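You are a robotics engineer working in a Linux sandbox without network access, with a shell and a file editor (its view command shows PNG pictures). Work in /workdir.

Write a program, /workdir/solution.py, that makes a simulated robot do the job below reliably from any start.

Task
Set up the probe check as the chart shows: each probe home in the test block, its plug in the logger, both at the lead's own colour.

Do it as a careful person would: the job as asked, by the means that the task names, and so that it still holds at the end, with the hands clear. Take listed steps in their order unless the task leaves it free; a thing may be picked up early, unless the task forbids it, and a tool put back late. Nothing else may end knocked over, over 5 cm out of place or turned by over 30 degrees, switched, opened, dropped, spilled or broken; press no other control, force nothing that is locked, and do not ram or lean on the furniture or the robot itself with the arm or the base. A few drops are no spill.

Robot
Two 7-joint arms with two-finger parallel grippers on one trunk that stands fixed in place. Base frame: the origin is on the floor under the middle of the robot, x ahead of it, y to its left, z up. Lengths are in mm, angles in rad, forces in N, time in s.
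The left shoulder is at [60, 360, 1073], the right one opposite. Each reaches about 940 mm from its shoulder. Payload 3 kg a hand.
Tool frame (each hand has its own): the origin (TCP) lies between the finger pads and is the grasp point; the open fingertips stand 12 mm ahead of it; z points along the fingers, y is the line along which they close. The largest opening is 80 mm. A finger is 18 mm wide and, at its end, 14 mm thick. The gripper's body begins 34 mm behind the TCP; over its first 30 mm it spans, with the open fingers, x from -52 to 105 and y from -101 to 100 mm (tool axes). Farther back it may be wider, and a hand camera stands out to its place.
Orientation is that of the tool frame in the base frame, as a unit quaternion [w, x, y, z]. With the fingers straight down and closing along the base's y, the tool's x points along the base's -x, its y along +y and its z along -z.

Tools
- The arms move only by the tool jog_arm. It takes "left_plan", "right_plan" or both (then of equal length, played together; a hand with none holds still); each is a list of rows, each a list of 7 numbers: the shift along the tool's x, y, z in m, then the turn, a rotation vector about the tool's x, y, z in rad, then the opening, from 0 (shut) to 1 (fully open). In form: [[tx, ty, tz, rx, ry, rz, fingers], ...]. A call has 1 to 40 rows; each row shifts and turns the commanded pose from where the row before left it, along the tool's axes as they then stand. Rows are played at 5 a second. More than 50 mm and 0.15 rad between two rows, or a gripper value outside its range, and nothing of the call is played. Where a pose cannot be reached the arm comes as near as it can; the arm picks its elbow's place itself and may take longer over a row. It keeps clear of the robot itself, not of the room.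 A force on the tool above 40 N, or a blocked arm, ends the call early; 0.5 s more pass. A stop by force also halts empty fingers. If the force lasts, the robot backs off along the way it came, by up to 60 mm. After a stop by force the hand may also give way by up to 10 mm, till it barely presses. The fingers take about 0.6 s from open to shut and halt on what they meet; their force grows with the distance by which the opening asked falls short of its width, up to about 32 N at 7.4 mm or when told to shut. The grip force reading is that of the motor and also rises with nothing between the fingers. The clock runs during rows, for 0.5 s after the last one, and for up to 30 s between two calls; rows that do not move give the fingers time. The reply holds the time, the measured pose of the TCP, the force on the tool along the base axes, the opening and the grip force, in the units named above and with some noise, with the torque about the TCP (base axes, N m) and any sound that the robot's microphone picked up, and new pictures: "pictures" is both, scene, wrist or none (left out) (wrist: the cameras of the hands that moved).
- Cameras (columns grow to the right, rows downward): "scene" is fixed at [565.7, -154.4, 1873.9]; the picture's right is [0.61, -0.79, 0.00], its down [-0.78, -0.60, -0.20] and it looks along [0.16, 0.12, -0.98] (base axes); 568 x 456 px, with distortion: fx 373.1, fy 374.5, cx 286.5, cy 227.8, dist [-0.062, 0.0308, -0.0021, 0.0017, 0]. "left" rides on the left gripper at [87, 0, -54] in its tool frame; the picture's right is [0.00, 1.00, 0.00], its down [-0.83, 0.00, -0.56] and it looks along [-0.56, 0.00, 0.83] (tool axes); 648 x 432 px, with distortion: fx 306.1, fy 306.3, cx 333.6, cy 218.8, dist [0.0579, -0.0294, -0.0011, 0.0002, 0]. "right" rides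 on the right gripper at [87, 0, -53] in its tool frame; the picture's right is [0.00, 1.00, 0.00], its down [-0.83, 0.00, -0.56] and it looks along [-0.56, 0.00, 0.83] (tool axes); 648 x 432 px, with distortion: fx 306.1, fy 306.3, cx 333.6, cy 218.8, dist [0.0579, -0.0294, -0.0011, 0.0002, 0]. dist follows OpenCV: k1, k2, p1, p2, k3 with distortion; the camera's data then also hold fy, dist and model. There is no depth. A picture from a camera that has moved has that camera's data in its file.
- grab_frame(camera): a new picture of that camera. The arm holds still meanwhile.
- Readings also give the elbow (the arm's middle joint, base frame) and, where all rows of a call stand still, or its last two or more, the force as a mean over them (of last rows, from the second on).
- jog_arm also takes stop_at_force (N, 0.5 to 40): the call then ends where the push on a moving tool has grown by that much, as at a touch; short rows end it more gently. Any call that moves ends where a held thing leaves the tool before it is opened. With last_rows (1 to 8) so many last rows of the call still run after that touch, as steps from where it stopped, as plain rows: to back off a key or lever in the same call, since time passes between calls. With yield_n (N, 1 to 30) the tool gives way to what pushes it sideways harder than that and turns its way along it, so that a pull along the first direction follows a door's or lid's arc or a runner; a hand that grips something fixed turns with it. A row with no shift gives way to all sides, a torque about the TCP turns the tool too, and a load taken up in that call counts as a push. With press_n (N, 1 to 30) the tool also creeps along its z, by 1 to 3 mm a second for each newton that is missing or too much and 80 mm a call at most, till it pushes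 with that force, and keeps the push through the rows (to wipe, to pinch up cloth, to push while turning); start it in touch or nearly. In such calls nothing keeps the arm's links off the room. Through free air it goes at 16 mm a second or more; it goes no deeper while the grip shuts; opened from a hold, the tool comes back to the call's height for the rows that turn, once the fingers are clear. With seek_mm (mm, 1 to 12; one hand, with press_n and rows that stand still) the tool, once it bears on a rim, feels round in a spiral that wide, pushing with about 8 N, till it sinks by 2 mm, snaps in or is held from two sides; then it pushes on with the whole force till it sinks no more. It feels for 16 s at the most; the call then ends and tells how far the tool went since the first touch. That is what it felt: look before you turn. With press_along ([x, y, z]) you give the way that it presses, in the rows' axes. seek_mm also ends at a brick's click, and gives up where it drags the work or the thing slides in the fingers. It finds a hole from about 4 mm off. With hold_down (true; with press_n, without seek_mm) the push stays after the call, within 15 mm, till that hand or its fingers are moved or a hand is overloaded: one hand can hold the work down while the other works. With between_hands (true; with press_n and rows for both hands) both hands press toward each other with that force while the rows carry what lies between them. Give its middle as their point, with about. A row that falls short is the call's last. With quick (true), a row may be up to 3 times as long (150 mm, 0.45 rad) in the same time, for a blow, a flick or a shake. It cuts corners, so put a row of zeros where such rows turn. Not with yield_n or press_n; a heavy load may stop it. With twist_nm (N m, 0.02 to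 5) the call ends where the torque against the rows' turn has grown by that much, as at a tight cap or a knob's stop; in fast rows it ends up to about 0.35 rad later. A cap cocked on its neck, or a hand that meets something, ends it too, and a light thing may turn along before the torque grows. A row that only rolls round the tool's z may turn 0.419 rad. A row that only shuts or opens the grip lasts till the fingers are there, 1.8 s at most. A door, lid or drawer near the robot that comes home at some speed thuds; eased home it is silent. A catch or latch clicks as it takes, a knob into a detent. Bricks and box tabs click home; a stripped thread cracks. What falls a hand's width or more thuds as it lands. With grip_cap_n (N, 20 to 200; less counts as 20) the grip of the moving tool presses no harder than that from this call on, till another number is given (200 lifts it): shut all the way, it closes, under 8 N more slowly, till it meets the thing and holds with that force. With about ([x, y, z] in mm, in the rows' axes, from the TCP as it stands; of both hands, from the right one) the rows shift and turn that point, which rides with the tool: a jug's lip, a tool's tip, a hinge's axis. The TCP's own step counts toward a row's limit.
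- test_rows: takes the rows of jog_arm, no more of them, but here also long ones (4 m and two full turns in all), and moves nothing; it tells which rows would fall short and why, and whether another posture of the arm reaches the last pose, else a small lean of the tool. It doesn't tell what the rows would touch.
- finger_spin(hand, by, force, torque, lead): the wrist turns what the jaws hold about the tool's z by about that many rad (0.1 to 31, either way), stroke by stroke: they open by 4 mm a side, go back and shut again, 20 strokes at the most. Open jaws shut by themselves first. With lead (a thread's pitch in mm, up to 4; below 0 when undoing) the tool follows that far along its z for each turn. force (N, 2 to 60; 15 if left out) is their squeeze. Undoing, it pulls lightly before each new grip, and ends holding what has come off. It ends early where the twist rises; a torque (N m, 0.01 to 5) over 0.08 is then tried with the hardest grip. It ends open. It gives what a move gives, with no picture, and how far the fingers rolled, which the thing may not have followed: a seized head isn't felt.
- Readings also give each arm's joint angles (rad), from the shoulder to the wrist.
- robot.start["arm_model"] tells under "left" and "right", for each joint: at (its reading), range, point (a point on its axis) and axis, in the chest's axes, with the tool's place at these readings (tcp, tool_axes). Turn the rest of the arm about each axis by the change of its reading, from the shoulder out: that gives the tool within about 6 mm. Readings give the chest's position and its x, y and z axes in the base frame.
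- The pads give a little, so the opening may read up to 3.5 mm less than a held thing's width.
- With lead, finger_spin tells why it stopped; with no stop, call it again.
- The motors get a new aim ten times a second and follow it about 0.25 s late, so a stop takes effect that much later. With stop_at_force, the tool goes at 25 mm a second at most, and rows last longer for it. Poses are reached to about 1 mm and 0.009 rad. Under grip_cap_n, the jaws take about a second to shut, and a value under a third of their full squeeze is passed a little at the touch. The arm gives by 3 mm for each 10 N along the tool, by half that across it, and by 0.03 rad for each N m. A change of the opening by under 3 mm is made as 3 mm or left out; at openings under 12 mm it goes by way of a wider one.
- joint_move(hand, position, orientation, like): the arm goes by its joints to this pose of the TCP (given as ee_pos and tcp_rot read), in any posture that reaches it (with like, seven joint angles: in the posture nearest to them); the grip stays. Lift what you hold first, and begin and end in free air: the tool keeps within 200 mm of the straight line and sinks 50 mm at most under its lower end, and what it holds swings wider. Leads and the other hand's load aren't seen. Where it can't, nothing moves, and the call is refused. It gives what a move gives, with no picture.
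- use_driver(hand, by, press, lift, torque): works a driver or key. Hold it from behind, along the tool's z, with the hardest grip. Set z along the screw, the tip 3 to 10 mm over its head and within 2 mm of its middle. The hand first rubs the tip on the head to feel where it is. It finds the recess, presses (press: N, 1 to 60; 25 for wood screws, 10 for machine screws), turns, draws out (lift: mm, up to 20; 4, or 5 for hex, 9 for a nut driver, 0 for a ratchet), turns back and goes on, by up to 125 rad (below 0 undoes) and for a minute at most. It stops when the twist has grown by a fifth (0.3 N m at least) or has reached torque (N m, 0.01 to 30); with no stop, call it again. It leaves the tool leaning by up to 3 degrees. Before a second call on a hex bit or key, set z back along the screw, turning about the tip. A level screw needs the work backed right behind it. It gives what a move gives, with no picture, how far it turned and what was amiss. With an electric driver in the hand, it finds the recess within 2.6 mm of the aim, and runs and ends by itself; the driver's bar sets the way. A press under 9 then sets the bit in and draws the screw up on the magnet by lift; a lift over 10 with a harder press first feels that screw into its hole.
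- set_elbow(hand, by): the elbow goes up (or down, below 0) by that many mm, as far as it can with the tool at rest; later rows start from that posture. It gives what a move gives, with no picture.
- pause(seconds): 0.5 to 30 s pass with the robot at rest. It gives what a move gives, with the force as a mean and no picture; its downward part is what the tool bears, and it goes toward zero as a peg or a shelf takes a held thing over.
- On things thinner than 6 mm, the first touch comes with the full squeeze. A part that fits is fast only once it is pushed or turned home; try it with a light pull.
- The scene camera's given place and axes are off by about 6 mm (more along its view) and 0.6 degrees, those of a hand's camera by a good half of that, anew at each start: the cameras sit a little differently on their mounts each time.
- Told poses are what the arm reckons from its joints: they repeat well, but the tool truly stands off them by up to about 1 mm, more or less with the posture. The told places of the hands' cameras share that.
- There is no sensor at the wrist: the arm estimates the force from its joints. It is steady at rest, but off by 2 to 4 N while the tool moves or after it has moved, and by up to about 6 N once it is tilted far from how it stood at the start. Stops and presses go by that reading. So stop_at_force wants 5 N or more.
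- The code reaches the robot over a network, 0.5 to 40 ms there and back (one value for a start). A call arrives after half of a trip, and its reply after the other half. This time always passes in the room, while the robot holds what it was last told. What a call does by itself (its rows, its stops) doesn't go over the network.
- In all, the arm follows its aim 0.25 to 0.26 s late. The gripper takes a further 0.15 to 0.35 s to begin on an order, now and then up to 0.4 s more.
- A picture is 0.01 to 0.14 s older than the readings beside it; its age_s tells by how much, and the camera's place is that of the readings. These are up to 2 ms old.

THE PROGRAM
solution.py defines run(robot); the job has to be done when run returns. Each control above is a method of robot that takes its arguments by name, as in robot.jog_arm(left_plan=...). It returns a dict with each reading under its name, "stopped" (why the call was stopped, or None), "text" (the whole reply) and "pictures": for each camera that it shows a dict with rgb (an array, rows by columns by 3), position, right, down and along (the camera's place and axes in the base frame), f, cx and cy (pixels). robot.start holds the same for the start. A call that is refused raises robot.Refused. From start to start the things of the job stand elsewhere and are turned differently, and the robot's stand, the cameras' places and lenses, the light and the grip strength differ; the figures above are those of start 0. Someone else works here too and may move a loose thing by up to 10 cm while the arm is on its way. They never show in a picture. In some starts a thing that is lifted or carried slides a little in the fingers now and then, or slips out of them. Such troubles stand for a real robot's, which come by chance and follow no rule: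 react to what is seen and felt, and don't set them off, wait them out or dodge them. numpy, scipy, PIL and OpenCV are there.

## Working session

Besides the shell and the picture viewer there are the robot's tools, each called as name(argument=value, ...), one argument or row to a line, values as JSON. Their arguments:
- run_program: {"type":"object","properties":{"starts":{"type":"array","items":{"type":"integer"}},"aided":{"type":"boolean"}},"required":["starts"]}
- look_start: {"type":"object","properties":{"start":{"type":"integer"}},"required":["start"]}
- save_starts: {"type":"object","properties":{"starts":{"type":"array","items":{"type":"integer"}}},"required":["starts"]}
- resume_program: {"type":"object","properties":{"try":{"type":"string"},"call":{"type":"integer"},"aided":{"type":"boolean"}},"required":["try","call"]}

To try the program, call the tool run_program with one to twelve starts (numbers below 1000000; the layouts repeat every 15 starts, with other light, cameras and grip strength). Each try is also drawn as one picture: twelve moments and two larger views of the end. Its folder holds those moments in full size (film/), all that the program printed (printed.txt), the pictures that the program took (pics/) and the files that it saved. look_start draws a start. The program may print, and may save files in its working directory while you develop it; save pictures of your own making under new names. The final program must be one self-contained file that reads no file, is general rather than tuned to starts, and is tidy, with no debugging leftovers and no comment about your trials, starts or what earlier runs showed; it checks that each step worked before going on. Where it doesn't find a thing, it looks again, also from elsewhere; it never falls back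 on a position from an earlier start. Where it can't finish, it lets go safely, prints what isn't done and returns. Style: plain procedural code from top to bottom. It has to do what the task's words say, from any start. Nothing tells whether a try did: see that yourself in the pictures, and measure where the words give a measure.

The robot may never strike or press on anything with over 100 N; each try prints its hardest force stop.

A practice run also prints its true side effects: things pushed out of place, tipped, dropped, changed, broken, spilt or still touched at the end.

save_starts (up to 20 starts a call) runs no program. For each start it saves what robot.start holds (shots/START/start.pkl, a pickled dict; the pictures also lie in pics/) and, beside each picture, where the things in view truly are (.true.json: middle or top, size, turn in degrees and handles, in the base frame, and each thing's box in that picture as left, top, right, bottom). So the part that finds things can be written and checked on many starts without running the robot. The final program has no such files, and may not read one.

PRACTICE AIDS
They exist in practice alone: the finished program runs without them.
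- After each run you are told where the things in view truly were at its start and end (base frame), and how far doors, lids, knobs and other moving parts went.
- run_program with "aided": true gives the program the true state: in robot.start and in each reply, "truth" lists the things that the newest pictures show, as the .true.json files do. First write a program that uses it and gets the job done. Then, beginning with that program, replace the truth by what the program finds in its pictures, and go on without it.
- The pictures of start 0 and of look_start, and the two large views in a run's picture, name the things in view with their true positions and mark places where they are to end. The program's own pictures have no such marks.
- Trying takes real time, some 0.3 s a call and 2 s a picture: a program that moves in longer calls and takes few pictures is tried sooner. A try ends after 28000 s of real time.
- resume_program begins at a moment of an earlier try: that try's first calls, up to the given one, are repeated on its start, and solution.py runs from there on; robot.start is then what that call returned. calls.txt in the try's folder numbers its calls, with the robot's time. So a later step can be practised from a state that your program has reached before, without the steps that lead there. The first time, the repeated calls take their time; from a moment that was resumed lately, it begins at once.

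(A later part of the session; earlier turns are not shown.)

```bash
cd /workdir && ls && wc -l dev/*.py && cat dev/p1_look.py
```

```text
__pycache__
ba0.py
ba1.py
base.py
build.sh
cam.py
col0.py
dev
geo1.py
mont.py
pics
reach.py
runs
shots
show.sh
solution.py
start0
tile.py
    25 dev/collect.py
    12 dev/crop.py
    45 dev/debug.py
    76 dev/h1.py
    10 dev/h2.py
   103 dev/h3.py
    51 dev/m1.py
   412 dev/p1_look.py
   148 dev/p2_move.py
   237 dev/p3_pick.py
   223 dev/p4_seat.py
    15 dev/pushes.py
    11 dev/t1.py
    27 dev/t2.py
    30 dev/t3.py
    41 dev/t4.py
    24 dev/t5.py
    18 dev/t6.py
    30 dev/t7.py
    27 dev/t8.py
    19 dev/t9.py
     7 dev/units.py
    94 dev/v1.py
    62 dev/v2.py
    92 dev/v3.py
    20 dev/view.py
  1859 total
"""Set up the probe check: each probe into the test block and its plug into the logger, colour by colour.

Lengths are in mm and angles in rad, in the base frame. A hand's attitude is (yaw, pitch, roll), all zero with the
fingers down and the camera on the robot's side. An end's pose is (x, y, z, heading, tilt) of the middle of its grip.
"""
import cv2
import numpy as np
from scipy.optimize import linear_sum_assignment
from scipy.spatial.transform import Rotation

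DEG = np.pi / 180
UP = np.array([0.0, 0.0, 1.0])
SIDE = {"left": 1, "right": -1}
TABLE = 740.0
SPACING = 32.0
DISC = 12.3

# The block takes the probes, the logger the plugs: height of the sockets, of the top above them, and so on.
UNITS = {
    "probe": dict(height=22.0, top=24.25, label=9.65, depth=60.0, width=136.0),
    "plug": dict(height=80.0, top=45.4, label=13.1, depth=95.0, width=136.0),
}
# Half length and radius of an end's grip, and the length of its pin.
ENDS = {"probe": dict(half=21.3, radius=7.3, pin=39.1), "plug": dict(half=13.5, radius=6.4, pin=13.3)}
# Hue in degrees and its tolerance, range of saturation, range of log brightness: all against the bare table.
COLOURS = {
    "red": (-3, 15, 0.5, 9.0, -9.0, 9.0),
    "blue": (232, 22, 0.4, 9.0, -9.0, 9.0),
    "green": (148, 25, 0.35, 9.0, -9.0, 9.0),
    "yellow": (86, 11, 0.45, 9.0, -9.0, 9.0),
    "white": (243, 30, 0.07, 0.33, -0.25, 9.0),
    "brown": (24, 30, 0.11, 0.56, -1.6, -0.08),
    "purple": (292, 24, 0.35, 9.0, -9.0, 9.0),
    "orange": (48, 20, 0.45, 9.0, -0.9, 9.0),
}

world = {}


# ---------------------------------------------------------------- geometry and fitting

def unit(vectors):
    return vectors / (np.linalg.norm(vectors, axis=-1, keepdims=True) + 1e-9)


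def ramp(x, low, high):
    return np.clip((x - low) / (high - low), 0.0, 1.0)


def direction(heading, tilt=0.0):
    heading, tilt = np.broadcast_arrays(heading, tilt)
    return np.stack([np.cos(heading) * np.cos(tilt), np.sin(heading) * np.cos(tilt), np.sin(tilt)], -1)


def nearest_turn(angle, near):
    return angle + 2 * np.pi * np.round((near - angle) / (2 * np.pi))


def combinations(*choices):
    return np.stack(np.meshgrid(*choices, indexing="ij"), -1).reshape(-1, len(choices)).astype(float)


def grid(x0, x1, y0, y1, z, step):
    x, y = np.meshgrid(np.arange(x0, x1, step), np.arange(y0, y1, step), indexing="ij")
    return np.stack([x, y, np.full(x.shape, z)], -1).astype(float)


def solve(residuals, prior, spread, start, tolerance, rounds=6):
    """Robust Gauss-Newton fit of pixel residuals, held to a prior."""
    x, spread = np.array(start, float), np.asarray(spread, float)
    for _ in range(rounds):
        r = residuals(x)
        jacobian = np.array([(residuals(x + 1e-3 * s) - r) / 1e-3 for s in np.diag(spread)]).T
        weights = 0.25 / (1 + (r / tolerance) ** 2)
        normal = (jacobian.T * weights) @ jacobian + np.eye(len(x))
        x -= spread * np.linalg.solve(normal, jacobian.T @ (weights * r) + (x - prior) / spread)
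    return x


def climb(score, start, spread, rounds=8, count=200):
    """Random search that narrows down on the best scores."""
    random, best, spread = np.random.default_rng(0), np.array(start, float), np.array(spread, float)
    for _ in range(rounds):
        trials = best + spread * random.standard_normal((count, len(best)))
        trials[0] = best
        elite = trials[np.argsort(-score(trials))[:count // 8]]
        best, spread = elite.mean(0), 0.3 * spread + 0.7 * elite.std(0)
    return best, float(score(best[None])[0])


# ---------------------------------------------------------------- pictures

def with_fix(view, fix):
    """The view with its camera shifted (mm) and turned (centirad) from where it is told to be."""
    return dict(view, position=view["told"] + fix[:3] @ view["told_axes"],
                axes=Rotation.from_rotvec(fix[3:6] / 100).as_matrix() @ view["told_axes"])


def plain_view(picture, fix):
    u, _, v = np.linalg.svd(np.array([picture[k] for k in ("right", "down", "along")], float))
    rgb = cv2.GaussianBlur(np.asarray(picture["rgb"], np.float32), (0, 0), 0.6)
    return with_fix(dict(picture, rgb=rgb, told=np.array(picture["position"], float), told_axes=u @ v), fix)


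def project(view, points):
    q = (points - view["position"]) @ view["axes"].T
    depth = np.maximum(q[..., 2], 1e-3)
    x, y = np.clip(q[..., 0] / depth, -1.5, 1.5), np.clip(q[..., 1] / depth, -1.5, 1.5)
    k1, k2, p1, p2, k3 = view["dist"]
    r = x * x + y * y
    s = 1 + r * (k1 + r * (k2 + r * k3))
    u = x * s + 2 * p1 * x * y + p2 * (r + 2 * x * x)
    v = y * s + p1 * (r + 2 * y * y) + 2 * p2 * x * y
    return np.stack([view["f"] * u + view["cx"], view["fy"] * v + view["cy"]], -1)


def sample(image, pixels, outside=0.0):
    flat = pixels.reshape(-1, 2).astype(np.float32)
    count = len(flat)
    flat = np.pad(flat, ((0, 512 - count % 512), (0, 0))).reshape(-1, 512, 2)
    values = cv2.remap(image, flat, None, cv2.INTER_LINEAR, borderValue=(outside,) * 4)
    return values.reshape((-1,) + image.shape[2:])[:count].reshape(pixels.shape[:-1] + image.shape[2:])


def chroma(rgb):
    logs = np.log(rgb + 4.0)
    return np.stack([logs[..., 0] - logs[..., 1], logs[..., 1] - logs[..., 2]], -1)


def table_colour(view):
    """The commonest colour on the table's top: the white balance for this camera."""
    colours = sample(view["rgb"], project(view, grid(520, 900, -450, 450, TABLE, 5)), -1e3).reshape(-1, 3)
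    colours = colours[colours.min(1) > 50]
    tints = chroma(colours)
    centre = np.median(tints, 0)
    for share in (60, 45, 30, 30):
        distance = np.linalg.norm(tints - centre, axis=1)
        near = distance <= np.percentile(distance, share)
        centre = tints[near].mean(0)
    return np.median(colours[near], 0)


def add_shades(view, table):
    """Adds to the view how much each pixel looks like each lead's colour, like black and like bare table."""
    tint = chroma(view["rgb"]) - chroma(table)
    hue, saturation = np.arctan2(tint[..., 1], tint[..., 0]) / DEG, np.hypot(tint[..., 0], tint[..., 1])
    value, bare = np.log(view["rgb"].max(2) + 4.0), saturation < 0.05
    value -= np.median(value[bare]) if bare.mean() > 0.15 else np.log(0.9 * table.max())
    view.update(soft=np.sqrt(view["rgb"]), value=value.astype(np.float32), shades={})
    view["vivid"] = ramp(np.linalg.norm(tint + [0.05, 0.12], axis=2), 0.15, 0.45).astype(np.float32)
    view["black"] = (ramp(value, -0.5, -1.2) * ramp(saturation, 0.7, 0.4)).astype(np.float32)
    view["bare"] = (ramp(saturation, 0.14, 0.07) * ramp(value, -1.2, -0.8)).astype(np.float32)
    for name, (centre, width, least, most, darkest, brightest) in COLOURS.items():
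        shade = ramp(np.abs((hue - centre + 180) % 360 - 180), 1.25 * width, 0.75 * width)
        shade *= ramp(saturation, 0.7 * least, 1.3 * least) * ramp(saturation, 1.15 * most, 0.85 * most)
        shade *= ramp(value, darkest - 0.2, darkest + 0.2) * ramp(value, brightest + 0.1, brightest - 0.1)
        view["shades"][name] = shade.astype(np.float32)
    return view


def find_edges(view, pixels, across, span, width=1.5):
    """The strongest edge within span of each pixel, along the given directions, and whether it is a clear one."""
    steps = np.reshape(span, (-1, 1)) * np.linspace(-1, 1, 41) + np.zeros((len(pixels), 1))
    lines, half = pixels[:, None] + steps[..., None] * across[:, None], 0.5 * across[:, None]
    slope = np.linalg.norm(sample(view["soft"], lines + half, np.nan) - sample(view["soft"], lines - half, np.nan), axis=2)
    inside, slope = np.isfinite(slope).all(1), np.nan_to_num(slope) + 1e-4
    peak = steps[np.arange(len(steps)), slope.argmax(1)]
    weights = slope ** 3 * (np.abs(steps - peak[:, None]) < np.reshape(width, (-1, 1)))
    found = pixels + ((weights * steps).sum(1) / weights.sum(1))[:, None] * across
    return found, inside & (slope.max(1) > 0.25) & (np.abs(peak) < 0.95 * span)


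# ---------------------------------------------------------------- the rows of sockets: (x, y, z, yaw) of their middles

def row_axes(row):
    return np.array([direction(row[3]), direction(row[3] + np.pi / 2), UP])


def socket_place(kind, colour):
    row = world["rows"][kind]
    return row[:3] + SPACING * (3.5 - world["order"][kind].index(colour)) * row_axes(row)[1]


def row_marks(kind):
    """Points on each socket's coloured disc and on its label on the top, in the row's axes."""
    shape = UNITS[kind]
    marks = [(0, 9.5 * np.cos(a), 9.5 * np.sin(a)) for a in np.arange(4) * np.pi / 2]
    marks += [(shape["label"] + a, b, shape["top"]) for a in (-4.5, 4.5) for b in (-6.5, 6.5)]
    return np.array(marks) + SPACING * (3.5 - np.arange(8))[:, None, None] * [0, 1, 0]


def search_row(view, kind):
    """The best place for a row of eight evenly spaced patches of colour, and its score."""
    shape, step, layers = UNITS[kind], 2.0, []
    for height in (shape["height"], shape["height"] + shape["top"]):
        points = grid(450, 1050, -450, 450, TABLE + height, step)
        layers.append(cv2.GaussianBlur(sample(view["vivid"], project(view, points)), (0, 0), 0.8))
    best = (None, -np.inf)
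    for yaw in np.arange(-30, 30.1, 1.5) * DEG:
        score = 0.0
        for layer, back, spread in zip(layers, (0.0, shape["label"]), (7.0, 5.0)):
            kernel = np.zeros((101, 161), np.float32)
            marks = [(SPACING * (k - 3.5) + side, 1 / 16) for k in range(8) for side in (-spread, spread)]
            for along, weight in marks + [(SPACING * (k - 3), -1 / 7) for k in range(7)]:
                spot = (along * direction(yaw + np.pi / 2) + back * direction(yaw)) / step
                kernel[50 + round(spot[0]), 80 + round(spot[1])] += weight
            score = score + cv2.filter2D(layer, -1, kernel, borderType=cv2.BORDER_CONSTANT) / 2
        at = np.unravel_index(score.argmax(), score.shape)
        if score[at] > best[1]:
            best = (np.array([*points[at][:2], TABLE + shape["height"], yaw]), float(score[at]))
    return best


def read_colours(view, kind, row):
    """Gives each socket its colour; the row may be a socket or two off. Returns row, colours and how well they match."""
    best = (row, None, -1.0)
    for shift in (0, -1, 1, -2, 2):
        moved = row + [*(shift * SPACING * row_axes(row)[1]), 0]
        pixels = project(view, moved[:3] + row_marks(kind) @ row_axes(moved))
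        match = np.array([sample(shade, pixels).mean(1) for shade in view["shades"].values()]).T
        sockets, colours = linear_sum_assignment(-match)
        if match[sockets, colours].mean() > best[2]:
            best = (moved, [list(COLOURS)[c] for c in colours], match[sockets, colours].mean())
    return best


def row_outline(kind):
    shape, points, normals = UNITS[kind], [], []
    for k in range(8):
        middle = np.array([0.0, SPACING * (3.5 - k), 0.0])
        for angle in np.arange(32) * np.pi / 16:
            normals.append([0.0, np.cos(angle), np.sin(angle)])
            points.append(middle + DISC * np.array(normals[-1]))
        for along in (-0.6, -0.2, 0.2, 0.6):
            for a, b in ((1, along), (-1, along), (along, 1), (along, -1)):
                normals.append([int(a), int(b), 0.0])
                points.append(middle + [shape["label"] + 7.0 * a, 9.0 * b, shape["top"]])
    return np.array(points), np.array(normals)


def trace_row(view, kind, row, reach):
    """Where the outlines of the discs and labels show in the picture, within reach (mm) of their expected places."""
    local, normals = row_outline(kind)
    points, normals = row[:3] + local @ row_axes(row), normals @ row_axes(row)
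    tangents = np.cross(normals, np.where(local[:, 2:] > DISC + 1, UP, row_axes(row)[0]))
    pixels = project(view, points)
    across = unit(project(view, points + 0.5 * tangents) - pixels)[:, ::-1] * [1, -1]
    scale = np.sum((project(view, points + normals) - pixels) * across, 1)
    across, scale = across * np.sign(scale)[:, None], np.abs(scale)
    found, clear = find_edges(view, pixels, across, np.maximum(reach * scale, 2.0), np.maximum(0.6 * scale, 1.5))
    gap = np.maximum(1.2 * scale, 2.0)[:, None] * across
    for k, colour in enumerate(world["order"][kind]):
        part, shade = slice(48 * k, 48 * k + 48), view["shades"][colour]
        clear[part] &= sample(shade, found[part] - gap[part]) - sample(shade, found[part] + gap[part]) > 0.4
    clear &= scale > 0.3
    return local[clear], found[clear], across[clear]


def row_misfit(view, row, edges):
    local, found, across = edges
    return np.sum((project(view, row[:3] + local @ row_axes(row)) - found) * across, 1)


def fit_row(view, kind):
    """The row's pose in this picture and the edges that show it, or None. Looks near its last place, then farther."""
    last, marks = world["rows"][kind], row_marks(kind)
    near, far = np.arange(-14, 14.1, 1.0), np.arange(-130, 130.1, 3.25)
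    for trials in (combinations(near, near, [0], [0]), combinations(far, far, [0], np.arange(-24, 25, 3) * DEG)):
        score = []
        for turn in np.unique(trials[:, 3]):
            rows = last + trials[trials[:, 3] == turn]
            points = rows[:, None, None, :3] + marks @ row_axes(rows[0])
            seen = [sample(view["shades"][c], project(view, points[:, k])) for k, c in enumerate(world["order"][kind])]
            score.append(np.c_[np.sum(seen, (0, 2)), rows])
        score = np.concatenate(score)
        start = row = score[score[:, 0] >= score[:, 0].max() - 0.3, 1:].mean(0)
        for reach in (3.5, 2.0, 1.0):
            edges = trace_row(view, kind, row, reach)
            row = solve(lambda r: row_misfit(view, r, edges), start, [4.0, 4.0, 1.0, 0.02], row, reach / 3, 4)
        if np.sum(np.abs(row_misfit(view, row, edges)) < 0.7) >= max(35, 0.6 * len(edges[0])):
            return row, edges
    return None


def unit_box(kind):
    """Middle, axes and half sizes of the block or the logger."""
    shape, row = UNITS[kind], world["rows"][kind]
    tall = shape["height"] + shape["top"]
    middle = np.array([*(row[:3] + shape["depth"] / 2 * row_axes(row)[0])[:2], TABLE + tall / 2])
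    return middle, row_axes(row), np.array([shape["depth"] / 2, shape["width"], tall / 2])


def hidden(view, points):
    """Whether the block or the logger stands between the camera and each point."""
    result = np.zeros(points.shape[:-1], bool)
    for kind in UNITS:
        middle, axes, half = unit_box(kind)
        start, way = (view["position"] - middle) @ axes.T, (points - view["position"]) @ axes.T + 1e-9
        low, high = (-half - start) / way, (half - start) / way
        result |= np.minimum(low, high).max(-1) < np.minimum(np.maximum(low, high).min(-1), 1.0)
    return result


# ---------------------------------------------------------------- the ends of the leads

def end_score(view, colour, kind, poses):
    """How well the picture shows this end at each of the poses: about 1.6 at best."""
    half, radius, pin = (ENDS[kind][k] for k in ("half", "radius", "pin"))
    centres, along = poses[:, :3], direction(poses[:, 3], poses[:, 4])
    sight = unit(centres - view["position"])
    across = unit(np.cross(along, sight))
    ahead = np.sign(np.sum(along * sight, 1))[:, None] * np.cross(along, across)
    axes = np.stack([along, across, ahead], 1)

    def read(image, points):
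        return sample(image, project(view, centres[:, None] + np.array(points) @ axes))

    shade, stations = view["shades"][colour], np.linspace(1.2 - half, half - 1.2, 7)
    grip = read(shade, [(s, k * (radius - 1.5), 0) for s in stations for k in (-1, 0, 1)]).mean(1)
    beside = read(shade, [(s, k * (radius + 1.3), 0) for s in stations for k in (-1, 1)]).mean(1)
    beyond = read(shade, [(s * (half + d), k * 4, s * 0.7 * radius) for k in (-1, 1) for s, d in ((1, 1.5), (1, 5), (-1, 1.5))])
    boot = read(view["black"], [(-half - s, k * 1.2, -2) for s in (2, 5, 8) for k in (-1, 1)]).mean(1)
    lines = read(view["value"], [(s, k, 0) for s in np.linspace(half + 6, half + pin - 2, 5) for k in (-5, -1, 0, 1, 5)])
    lines = lines.reshape(-1, 5, 5)
    metal = ramp(np.abs(lines[..., 1:4] - lines[..., [0, 4]].mean(2, keepdims=True)).mean(2), 0.0, 0.25).mean(1)
    return grip * (1 + 0.5 * boot + 0.2 * metal) - 0.6 * beside - 0.5 * beyond.mean(1)


def spot_ends(view, colour, floor=TABLE):
    """Everything in the picture that may be an end of this lead, lying on a level at this height; the best first."""
    points = grid(460, 1030, -750, 750, floor + 7.0, 1.5)
    plan = cv2.blur(sample(view["shades"][colour], project(view, points)), (7, 7))
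    count, labels = cv2.connectedComponents((plan > 0.62).astype(np.uint8))
    found = []
    for label in range(1, count):
        blob = points[labels == label]
        if not 8 < len(blob) < 900 or hidden(view, blob).mean() > 0.5:
            continue
        middle = blob.mean(0)
        main = np.linalg.svd(blob - middle, full_matrices=False)[2][0]
        tries = []
        for kind in ENDS:
            for turn in (0, np.pi):
                start = [*middle[:2], floor + ENDS[kind]["radius"], np.arctan2(main[1], main[0]) + turn, 0.0]
                pose, score = climb(lambda poses: end_score(view, colour, kind, poses), start, [5, 5, 0, 0.25, 0], 7, 120)
                tries.append(dict(kind=kind, pose=pose, score=score))
        found.append(max(tries, key=lambda end: end["score"]))
    return sorted(found, key=lambda end: -end["score"])



def end_outline(kind):
    """Marks on an end's outline as the holding hand sees it: station, radius, angle, whether lengthwise, and part."""
    half, rim, pin = ENDS[kind]["half"], ENDS[kind]["radius"] + 0.28, ENDS[kind]["pin"]
    marks = [(-half, 4.0, a, 0, 0) for a in np.linspace(-95, 95, 13)]
    marks += [(-half - 10.3 * t, 4.0 - 1.33 * t, a, 1, 0) for t in (0.25, 0.45, 0.65, 0.85) for a in (-108, 108)]
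    marks += [(1.05 - half, rim, s * a, 0, 1) for a in np.linspace(85, 140, 8) for s in (-1, 1)]
    marks += [(-half - 10.3, 1.75, a, 0, 1) for a in (-30, -10, 10, 30)]
    marks += [(half - (2.6 if kind == "probe" else 0.4), rim, a, 0, 2) for a in np.linspace(-50, 50, 13)]
    if kind == "probe":
        marks += [(half + pin - d, 1.9, a, 1, 2) for d in (3, 6, 9, 12) for a in (-88, 88)]
        marks += [(half + pin, 1.5, a, 0, 2) for a in (-25, 0, 25)]
    return np.array(marks) * [1, 1, DEG, 1, 1]


def outline_pixels(view, marks, poses):
    """Where the marks show for each pose, and the outward direction across the outline there."""
    centres, along = poses[:, None, :3], direction(poses[:, 3], poses[:, 4])[:, None]
    side = unit(np.cross(along, view["position"] - centres))
    station, radius, angle, lengthwise = (marks[:, i, None] for i in range(4))
    out = np.cos(angle) * np.cross(side, along) + np.sin(angle) * side
    points = centres + station * along + radius * out
    tangents = np.where(lengthwise, along + 0.13 * out * (station < 0), np.cross(along, out))
    pixels = project(view, points)
    across = unit(project(view, points + 0.2 * tangents) - pixels)[..., ::-1] * [1, -1]
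    return pixels, across * np.sign(np.sum((project(view, points + 0.2 * out) - pixels) * across, -1))[..., None]


def outline_score(view, marks, poses, gap=1.5):
    pixels, across = outline_pixels(view, marks, poses)
    step = sample(view["soft"], pixels + gap * across) - sample(view["soft"], pixels - gap * across)
    step = np.where(marks[:, 4] == 0, np.maximum(step.max(-1), 0), np.linalg.norm(step, axis=-1))
    return (step / (step + 1.0)).mean(1)


def fit_held(view, kind, guess):
    """The pose of an end between the fingers, found near the guess or farther off, and the share of its outline seen."""
    marks, half = end_outline(kind), ENDS[kind]["half"]
    rear = guess[:3] - half * direction(guess[3], guess[4])
    sight = unit(rear - view["position"])
    side = unit(np.cross(direction(guess[3], guess[4]), sight))

    def poses(x):
        angles = guess[3:] + x[:, 3:]
        return np.c_[rear + x[:, :3] @ [side, np.cross(side, sight), sight] + half * direction(*angles.T), angles]

    def misfit(x):
        return np.sum((outline_pixels(view, marks, poses(x[None]))[0][0] - found) * across, 1) * clear

    back, fits = marks[marks[:, 4] < 2], []
    trials = combinations([-0.7, 0, 0.7], np.arange(-12, 12.1, 0.4), np.arange(-9, 9.1, 3), [0], np.array([-22, -10, 0, 10]) * DEG)
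    far = trials[np.argmax(outline_score(view, back, poses(trials), 2.0))]
    far, _ = climb(lambda x: outline_score(view, back, poses(x)), far, [0.3, 0.3, 2.0, 0, 0.1], 6)
    for start, tilts in ((np.zeros(5), np.arange(-2.4, 2.5, 0.3)), (far, np.arange(-8.1, 8.2, 0.3))):
        trials = start + combinations([-0.3, 0, 0.3], [-0.3, 0, 0.3], [0], np.arange(-2, 2.1, 0.5) * DEG, tilts * DEG)
        x = trials[np.argmax(outline_score(view, marks, poses(trials)))]
        for span in (2.2, 1.8):
            pixels, across = (v[0] for v in outline_pixels(view, marks, poses(x[None])))
            found, clear = find_edges(dict(soft=view["rgb"] / 10), pixels, across, span)
            x = solve(lambda x: 4 * misfit(x), np.zeros(5), [1, 5, 4, 0.03, 0.15], x, 2.0, 4)
        fits.append((poses(x[None])[0], np.mean(clear & (np.abs(misfit(x)) < 0.6))))
    return fits[int(fits[1][1] > fits[0][1] + 0.05)]
```

```bash
cd /workdir && cat dev/p2_move.py dev/p3_pick.py
```

```text
# ---------------------------------------------------------------- moving the hands

def orientation(angles):
    angles = np.asarray(angles, float)
    return Rotation.from_euler("ZYX", angles * [1, -1, 1]).as_matrix() * [-1.0, 1.0, -1.0]


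def bearing(hand, position):
    return np.arctan2(position[..., 1] - 360.0 * SIDE[hand], position[..., 0] - 60.0)


def wrist_yaw(hand, position, yaw):
    """The same yaw, counted in the turn that the last joint can give."""
    return nearest_turn(yaw, bearing(hand, position) - 45 * DEG * SIDE[hand])


def spare_reach(hand, position, angles):
    """How many mm the arm has to spare at this pose; below zero it is out of reach or past the last joint's end."""
    fingers = orientation(angles)[..., 2]
    arm = position - 207.0 * fingers - [60.0, 360.0 * SIDE[hand], 1073.0]
    along = np.sum(arm * fingers, -1)
    spare = 719.4 - np.hypot(along, np.sqrt(np.sum(arm * arm, -1) - along ** 2) - 88.0)
    twist = np.abs(SIDE[hand] * (np.asarray(angles)[..., 0] - bearing(hand, position)) / DEG + 45)
    return np.minimum(spare, 3 * (158 - twist))


def tool_pose(hand):
    reading = world["reading"]
    position = np.array(reading[hand + "_ee_pos"], float)
    w, x, y, z = reading[hand + "_tcp_rot"]
    axes = Rotation.from_quat([x, y, z, w]).as_matrix()
    angles = Rotation.from_matrix(axes * [-1.0, 1.0, -1.0]).as_euler("ZYX") * [1, -1, 1]
    angles[0] = nearest_turn(angles[0], bearing(hand, position) + SIDE[hand] * reading[hand + "_joint angles"][6])
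    return position, angles


def path_rows(hand, path, grip, step):
    (position, angles), rows = tool_pose(hand), []
    axes = orientation(angles)
    for goal, goal_angles in path:
        goal, goal_angles = np.asarray(goal, float), np.asarray(goal_angles, float)
        count = int(max(np.linalg.norm(goal - position) / step, np.linalg.norm(goal_angles - angles) / 0.13)) + 1
        for i in range(1, count + 1):
            after = orientation(angles + (goal_angles - angles) * i / count)
            shift, turn = (goal - position) @ axes / count / 1000, Rotation.from_matrix(axes.T @ after).as_rotvec()
            rows.append([*map(float, shift), *map(float, turn), grip])
            axes = after
        position, angles = goal, goal_angles
    return rows


def move(hand, *path, opening=None, step=40.0, rest=0, picture=False, **options):
    """Takes the hand through the poses (position, angles) and then rests for some rows. Returns the reply."""
    grip = world["grip"][hand] if opening is None else float(opening) / 80.0
    rows = path_rows(hand, path, grip, step) + [[0.0] * 6 + [grip]] * rest
    for first in range(0, len(rows), 40):
        pictures = "wrist" if picture and first + 40 >= len(rows) else "none"
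        reading = world["robot"].jog_arm(**{hand + "_plan": rows[first:first + 40]}, pictures=pictures, **options)
        world["reading"], world["grip"][hand] = reading, grip
        trace(hand, reading, path)  #DEBUG
        if reading["stopped"]:
            break
    return reading


def look(hand, *path, **options):
    """Moves the hand, lets it settle and returns what its camera sees."""
    reading = move(hand, *path, rest=3, picture=True, **options)
    if reading["stopped"]:
        reading = move(hand, rest=3, picture=True)
    view = plain_view(reading["pictures"][hand], world["fix"][hand])
    keep(hand, reading)  #DEBUG
    if hand not in world["table"]:
        world["table"][hand] = table_colour(view)
    return add_shades(view, world["table"][hand])


def route(hand, position, angles, height=TABLE + 160):
    """A way to a pose that goes over the logger, and turns the hand only well in front of the chart."""
    start, attitude = tool_pose(hand)
    position, angles = np.asarray(position, float), np.asarray(angles, float)
    way = [([*start[:2], max(start[2], height)], attitude), ([min(start[0], 720), start[1], max(start[2], height)], attitude),
           ([min(position[0], 720), position[1], max(position[2], height)], angles),
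           ([*position[:2], max(position[2], height)], angles), (position, angles)]
    before = [(start, attitude)] + way
    return [b for a, b in zip(before, way) if np.linalg.norm(np.subtract(a[0], b[0])) > 1 or b is way[2]]


def park(hand):
    if world["parked"].get(hand) is not True:
        move(hand, *route(hand, (390, 450 * SIDE[hand], TABLE + 290), (0, 0, 0)))
        world["parked"][hand] = True


def use(hand):
    """Gets the other hand out of the way."""
    park("right" if hand == "left" else "left")
    world["parked"][hand] = False


# ---------------------------------------------------------------- finding the block and the logger

def find_rows(hand, view):
    """Finds both rows and the order of their colours in a view that shows them whole."""
    found = {kind: read_colours(view, kind, search_row(view, kind)[0]) for kind in UNITS}
    note("rows", hand, [(f[0], round(float(f[2]), 2), "".join(c[0] for c in f[1])) for f in found.values()])  #DEBUG
    if min(match for _, _, match in found.values()) < 0.55:
        return False
    world["rows"] = {kind: row for kind, (row, _, _) in found.items()}
    world["order"] = {kind: order for kind, (_, order, _) in found.items()}
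    return True


def locate_units():
    for hand, y in (("left", 0), ("right", 0), ("left", 150), ("right", -150), ("left", 300), ("right", -300)):
        use(hand)
        if find_rows(hand, look(hand, *route(hand, (560, y, TABLE + 260), (0, 12 * DEG, 0)), opening=80)):
            return True
    return False


def calibrate(hand):
    """Finds how the hand's camera truly sits on its mount, from several views of the sockets."""
    use(hand)
    side, middle, seen = SIDE[hand], world["rows"]["probe"], []
    prior = x = np.r_[np.zeros(6), world["rows"]["probe"], world["rows"]["plug"]]
    for dx, dy, z, yaw, pitch, roll in ((-110, 30, 250, 0, 10, 0), (-80, 30, 140, 0, 8, 0), (-60, -20, 110, 25, 5, 0),
                                        (20, 40, 180, 0, -10, 0), (-50, 110, 110, -35, 10, 0), (-60, 70, 150, 0, 22, -15)):
        position = (middle[0] + dx, middle[1] + side * dy, TABLE + z)
        angles = np.array([side * yaw, pitch, side * roll]) * DEG
        view = look(hand, *([(position, angles)] if seen else route(hand, position, angles)), opening=80)
        for i, kind in enumerate(UNITS):
            fit = fit_row(view, kind)
            if fit:
                seen.append((view, i, fit[1]))
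        if not seen:
            continue

        def residuals(x):
            return np.concatenate([row_misfit(with_fix(v, x), x[6 + 4 * i:10 + 4 * i], edges) for v, i, edges in seen])

        x = solve(residuals, prior, [3, 3, 4, 0.6, 0.6, 0.6] + 2 * [20, 20, 1, 0.1], x, 2.0, 3)
        x = solve(residuals, prior, [3, 3, 4, 0.6, 0.6, 0.6] + 2 * [20, 20, 1, 0.1], x, 0.4, 5)
        world["fix"][hand], world["rows"] = x[:6], {"probe": x[6:10], "plug": x[10:14]}
    note("calibrated", hand, x, len(seen), np.median(np.abs(residuals(x))).round(2))  #DEBUG
    return len(seen) >= 6


# ---------------------------------------------------------------- finding an end and planning its grasp

PLAN = grid(440, 900, -520, 520, TABLE + 3, 2.0)


def note_wall(view):
    """Records how far back the table is free, before something large and white: the chart."""
    points = grid(840, 1100, -750, 750, TABLE, 2.0)
    pixels = project(view, points)
    white = (sample(view["shades"]["white"], pixels) > 0.5) & (pixels[..., 1] < 305) & ~hidden(view, points)
    white = cv2.morphologyEx(white.astype(np.uint8), cv2.MORPH_OPEN, np.ones((4, 24), np.uint8))
    white = cv2.morphologyEx(cv2.morphologyEx(white, cv2.MORPH_CLOSE, np.ones((13, 13), np.uint8)), cv2.MORPH_OPEN, np.ones((15, 15), np.uint8))
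    front = np.where(white.any(0), points[white.argmax(0), 0, 0], 1100.0)
    world["wall"] = np.minimum(world["wall"], cv2.erode(front[None], np.ones((1, 21), np.uint8))[0])


def seated_pose(kind, colour):
    row = world["rows"][kind]
    return np.r_[socket_place(kind, colour) - ENDS[kind]["half"] * direction(row[3]), row[3], 0.0]


def loose_ends(view, colour, floor=TABLE):
    """The well seen ends of this lead, leaving out those that are home."""
    ends = [end for end in spot_ends(view, colour, floor) if end["score"] > 1.0 and (end["kind"], colour) not in world["home"]]
    for kind in ENDS:
        if (kind, colour) in world["home"]:
            seat = project(view, seated_pose(kind, colour)[:3])
            size = 25 * view["f"] / np.linalg.norm(seated_pose(kind, colour)[:3] - view["position"])
            ends = [end for end in ends if np.linalg.norm(project(view, end["pose"][:3]) - seat) > size]
    return ends


def survey(hand, own=None):
    """Looks over the table on this hand's side. Notes where ends lie, and where anything but the own lead does."""
    best, y = {}, world["rows"]["probe"][1] + 240 * SIDE[hand]
    use(hand)
    for x, z, pitch in ((640, 230, -12), (720, 250, 2))[:1 if own else 2]:
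        view = look(hand, *route(hand, (x, y, TABLE + z), (0, pitch * DEG, 0)), opening=80)
        tag("survey")  #DEBUG
        note_wall(view)
        pixels = project(view, PLAN)
        free = cv2.dilate(view["shades"][own], np.ones((5, 5), np.uint8)) if own else 0.0
        taken = 1.0 - sample(np.maximum(view["bare"], free), pixels, np.nan)
        world["clutter"] = np.where(np.isfinite(taken) & (pixels[..., 1] < 300) & ~hidden(view, PLAN), taken, world["clutter"])
        for colour in COLOURS:
            for end in loose_ends(view, colour):
                if end["score"] > best.get((end["kind"], colour), 0):
                    best[end["kind"], colour], world["ends"][end["kind"], colour] = end["score"], end["pose"]


def search_end(kind, colour):
    """Looks for an end from one place after another, beginning where it is likely to be. Returns its pose or None."""
    middle = world["rows"]["probe"][1]
    guess = world["ends"].get((kind, colour), world["ends"].get(("plug", colour), np.array([600.0, middle])))
    side = 1 if guess[1] > middle else -1
    places = [(np.clip(guess[0] + 10, 600, 740), guess[1], 200, 0)]
    for s in (side, -side):
        places += [(620, middle + 220 * s, 230, 0), (740, middle + 260 * s, 230, 0), (580, middle + 40 * s, 200, 0),
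                   (660, middle + 300 * s, 200, -70 * s), (660, middle + 450 * s, 260, 0)]
    for x, y, z, yaw in places:
        hand = "left" if y > 0 else "right"
        if world["parked"].get(hand) and abs(y) < 120:
            hand = "right" if y > 0 else "left"
        use(hand)
        view = look(hand, *route(hand, (x, y, TABLE + z), (yaw * DEG, -10 * DEG, 0)), opening=80)
        tag("search")  #DEBUG
        for end in loose_ends(view, colour):
            if end["kind"] == kind:
                return end["pose"]
    return None


def hand_points(openings):
    """Points on the outside of the hand in the tool frame, for each opening; the first eight are the fingertips."""
    body = [(x, y, -35) for x in (-19, 19) for y in np.arange(-88, 89, 22)]
    body += [(x, y, z) for x in (-31, 31) for y in np.arange(-90, 91, 22.5) for z in (-46, -75, -110)]
    body += [(x, y, z) for x in (-18, 18) for y in (-101, 101) for z in (-45, -75, -110)]
    body += [(x, y, z) for y in (-24, 0, 24) for x, z in ((-52, -45), (-52, -81), (60, -45), (87, -43), (107, -68), (85, -95))]
    fingers = np.array([(x, s * y, z) for z, thick in ((12, 14), (-5, 19), (-22, 25)) for x in (-9, 9) for s in (-1, 1)
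                        for y in (0.01, thick)])
    fingers = fingers + np.reshape(openings, (-1, 1, 1)) / 2 * np.sign(fingers) * [0, 1, 0]
    return np.concatenate([fingers, np.broadcast_to(body, (len(fingers), len(body), 3))], 1)


def clearance(positions, angles, openings, beside=None):
    """The least distance from the hand to the block, the logger, the ends that are home, the chart and the table."""
    points = positions[:, None] + hand_points(openings) @ np.swapaxes(orientation(angles), 1, 2)
    boxes = [unit_box(kind) for kind in UNITS]
    for kind, colour in world["home"]:
        if kind != beside:
            size = np.array([ENDS[kind]["half"] + 5, ENDS[kind]["radius"], ENDS[kind]["radius"]])
            axes = row_axes(world["rows"][kind])
            boxes.append((seated_pose(kind, colour)[:3] - 5 * axes[0], axes, size))
    wall = world["wall"][np.clip((points[..., 1] + 750) / 2, 0, 749).astype(int)]
    least = np.minimum((wall + 0.15 * (points[..., 2] - TABLE) - points[..., 0]).min(1), (points[:, 24:, 2] - TABLE - 12).min(1))
    for middle, axes, half in boxes:
        out = np.abs((points - middle) @ axes.T) - half
        least = np.minimum(least, (np.linalg.norm(np.maximum(out, 0), axis=2) + np.minimum(out.max(2), 0)).min(1))
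    return least


def holding_pose(held, centre, heading, roll=0.0):
    """The hand's pose that puts the held end (middle and axis in the tool frame) level at this place and heading."""
    axes = orientation((heading, np.arctan2(held[1][2], -held[1][0]), roll))
    axes = Rotation.from_rotvec(np.cross(axes @ held[1], direction(heading))).as_matrix() @ axes
    angles = Rotation.from_matrix(axes * [-1.0, 1.0, -1.0]).as_euler("ZYX") * [1, -1, 1]
    angles[0] = nearest_turn(angles[0], heading)
    return centre - axes @ held[0], angles


def seating_hand(kind, colour):
    """The hand on the socket's side pushes the end home; the other one steadies the block or the logger."""
    return "left" if world["order"][kind].index(colour) < 4 else "right"


def seating_roll(hand, kind, colour, held):
    """The least sideways lean with which this hand can push the held end home, or None."""
    seat = seated_pose(kind, colour)
    if hand != seating_hand(kind, colour) or held[1][0] > 0 or not 0 < held[0][2] < 11.8:
        return None
    for roll in np.array([0, 3, -3, 6, -6]) * DEG:
        position, angles = holding_pose(held, seat[:3], seat[3], roll)
        if spare_reach(hand, position, angles) > 15 and clearance(position[None], angles[None], [18.0], kind)[0] > 1.5:
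            return roll if angles[1] > 3 * DEG else None
    return None


def planned_hold(shift, pitch, depth=7.5):
    axis = np.array([-np.cos(pitch), 0.0, np.sin(pitch)])
    return np.array([0.0, 0.0, depth]) - shift * axis, axis


def clutter_cost(view, kind, pose, positions, angles, openings):
    """How much of other things lies where the fingers would come down, or between them and the end."""
    points = grid(pose[0] - 70, pose[0] + 70, pose[1] - 70, pose[1] + 70, pose[2] - 2, 1.0)
    local = np.abs((points - pose[:3]) @ np.array([direction(pose[3]), direction(pose[3] + np.pi / 2)]).T)
    own = (local[..., 0] < ENDS[kind]["half"] + 12) & (local[..., 1] < ENDS[kind]["radius"] + 1.5)
    taken = ((sample(view["bare"], project(view, points), 1.0) < 0.5) & ~own).astype(np.uint8)
    thick = cv2.morphologyEx(taken, cv2.MORPH_OPEN, cv2.getStructuringElement(cv2.MORPH_ELLIPSE, (9, 9)))
    tips = np.array([(x, s * y, 10.0) for x in np.arange(-10, 11, 4) for s in (-1, 1) for y in np.arange(-5, 16, 2.5) + 0.01])
    sides = np.array([s for _ in range(6) for s in (-1, 1) for _ in range(9)])
    tips = tips + openings[:, None, None] / 2 * sides[:, None] * [0, 1, 0]
    spots = (positions[:, None] + tips @ np.swapaxes(orientation(angles), 1, 2) - points[0, 0])[..., [1, 0]]
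    return 25 * sample(taken.astype(np.float32), spots).mean(1) + 100 * sample(thick.astype(np.float32), spots).mean(1)


def plan_grasp(kind, colour, pose, view=None, hands=tuple(SIDE)):
    """The best way to take an end that lies at this pose, or None. One that does not allow seating it costs more."""
    radius, along = ENDS[kind]["radius"], direction(pose[3], pose[4])
    shifts = (1.0, -3.0, 5.0, -7.0) if kind == "probe" else (-2.5, -5.0, 2.0)
    shift, slant, pitch, roll, turn, gap = combinations(
        shifts, np.arange(-45, 46, 15) * DEG, np.arange(-12, 25, 6) * DEG, np.arange(-8, 9, 4) * DEG, (0, np.pi), (5.0, 2.5)).T
    openings = 2 * radius / np.cos(slant) + 18 * np.tan(np.abs(slant)) + 2 * gap
    angles = np.stack([pose[3] + slant + turn, pitch, roll], 1)
    axes, grips = orientation(angles), pose[:3] + shift[:, None] * along
    lowest = (hand_points(openings)[:, :8] @ axes[:, 2, :, None])[..., 0].min(1)
    depth = np.maximum(7.0, (TABLE + 1.0 - grips[:, 2] - lowest) / -axes[:, 2, 2])
    positions = grips - depth[:, None] * axes[:, :, 2]
    room = np.minimum(clearance(positions, angles, openings), clearance(positions - 35 * axes[:, :, 2], angles, openings))
    cost = (np.abs(pitch / DEG - 12) / 10 + (slant / DEG / 18) ** 2 + np.abs(roll / DEG) / 4 + np.abs(shift - shifts[0]) / 8
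            + (5 - gap) / 4 + 3 * ramp(depth, 9.0, 12.0) + 3 * ramp(room, 12, 2) + 1e3 * ((room < 2) | (depth > 12)))
    if view is not None:
        cost = cost + clutter_cost(view, kind, pose, positions, angles, openings)
    plans = []
    for hand in hands:
        angles[:, 0] = wrist_yaw(hand, positions, angles[:, 0])
        spare, direct = spare_reach(hand, positions, angles), np.zeros(len(cost), bool)
        for s, p in combinations(shifts, np.unique(pitch[pitch > 0])):
            if seating_roll(hand, kind, colour, planned_hold(s, p)) is not None:
                direct |= (shift == s) & (pitch == p) & (turn == 0)
        total = cost + 3 * ramp(spare, 25, 5) + 1e3 * (spare < 5) + 14 * ~direct + ramp(spare, 150, 25) + 0.3 * world["parked"][hand]
        i = total.argmin()
        note("plan", hand, round(total[i], 1), "shift", shift[i], "slant", round(slant[i] / DEG), (angles[i] / DEG).round(), "open", round(openings[i]), "depth", round(depth[i], 1), "room", round(room[i]), "spare", round(spare[i]), direct[i])  #DEBUG
        plans.append(dict(cost=total[i], hand=hand, position=positions[i], angles=angles[i].copy(), opening=openings[i], grip=grips[i]))
    plan = min(plans, key=lambda p: p["cost"])
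    return plan if plan["cost"] < 1e3 else None


def held_pose(hand, held):
    position, angles = tool_pose(hand)
    centre, along = position + orientation(angles) @ held[0], orientation(angles) @ held[1]
    return np.r_[centre, np.arctan2(along[1], along[0]), np.arcsin(along[2])]


def holds(hand):
    return world["grip"][hand] == 0 and 9.0 < world["reading"][hand + "_opening"] < 19.0


def check_hold(hand, kind, held, view):
    """The hold as the hand's own camera shows it, or None if the end is not seen there."""
    pose, share = fit_held(view, kind, held_pose(hand, held))
    position, angles = tool_pose(hand)
    seen = (pose[:3] - position) @ orientation(angles), direction(pose[3], pose[4]) @ orientation(angles)
    note("hold", seen[0], "yaw", round(seen[1][1] / DEG, 2), "pitch", round(np.arcsin(seen[1][2]) / DEG, 2), "share", round(share, 2))  #DEBUG
    world["held"] = seen  #DEBUG
    return seen if share > 0.6 and holds(hand) else None


def take(kind, colour, pose):
    """Looks at the end from close by, grasps it and lifts it. Returns the hand and the hold, or None."""
    plan = plan_grasp(kind, colour, pose)
    for _ in range(3):
        if plan is None:
            return None
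        hand, back = plan["hand"], -orientation(plan["angles"])[:, 2]
        use(hand)
        view = look(hand, *route(hand, plan["position"] + 85 * back, plan["angles"]), opening=max(plan["opening"], 30))
        tag("hover")  #DEBUG
        ends = [end for end in loose_ends(view, colour) if end["kind"] == kind]
        if not ends:
            return None
        pose, _ = climb(lambda poses: end_score(view, colour, kind, poses), ends[0]["pose"], [1, 1, 0, 0.04, 0])
        world["ends"][kind, colour] = pose
        note("hover", pose, ends[0]["score"])  #DEBUG
        before, plan = plan, plan_grasp(kind, colour, pose, view)
        if plan and plan["hand"] == hand and np.linalg.norm(plan["grip"] - before["grip"]) < 25 and abs(plan["angles"][0] - before["angles"][0]) < 50 * DEG:
            break
    else:
        return None
    position, angles, back = plan["position"], plan["angles"], -orientation(plan["angles"])[:, 2]
    move(hand, (position + 60 * back, angles), (position + 22 * back, angles), opening=plan["opening"], step=20, rest=2)
    move(hand, (position, angles), step=5, rest=1, stop_at_force=9)
    move(hand, opening=0, rest=4)
    axes = orientation(tool_pose(hand)[1])
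    along = direction(pose[3], pose[4]) @ axes
    axis = unit(along * [1, 0, 1])
    held = ((plan["grip"] - tool_pose(hand)[0]) @ axes * [1, 0, 1] + ((pose[:3] - plan["grip"]) @ axes @ along) * axis, axis)
    world["held"] = held  #DEBUG
    if holds(hand):
        view = look(hand, (position + 20 * back, angles), (position + 20 * back + 40 * UP, angles), step=15)
        tag("lifted")  #DEBUG
        if holds(hand):
            return hand, (check_hold(hand, kind, held, view) if axis[0] < 0 else None) or held
    move(hand, opening=plan["opening"], rest=3)
    move(hand, (position + 60 * back, angles), step=15)
    return None
```

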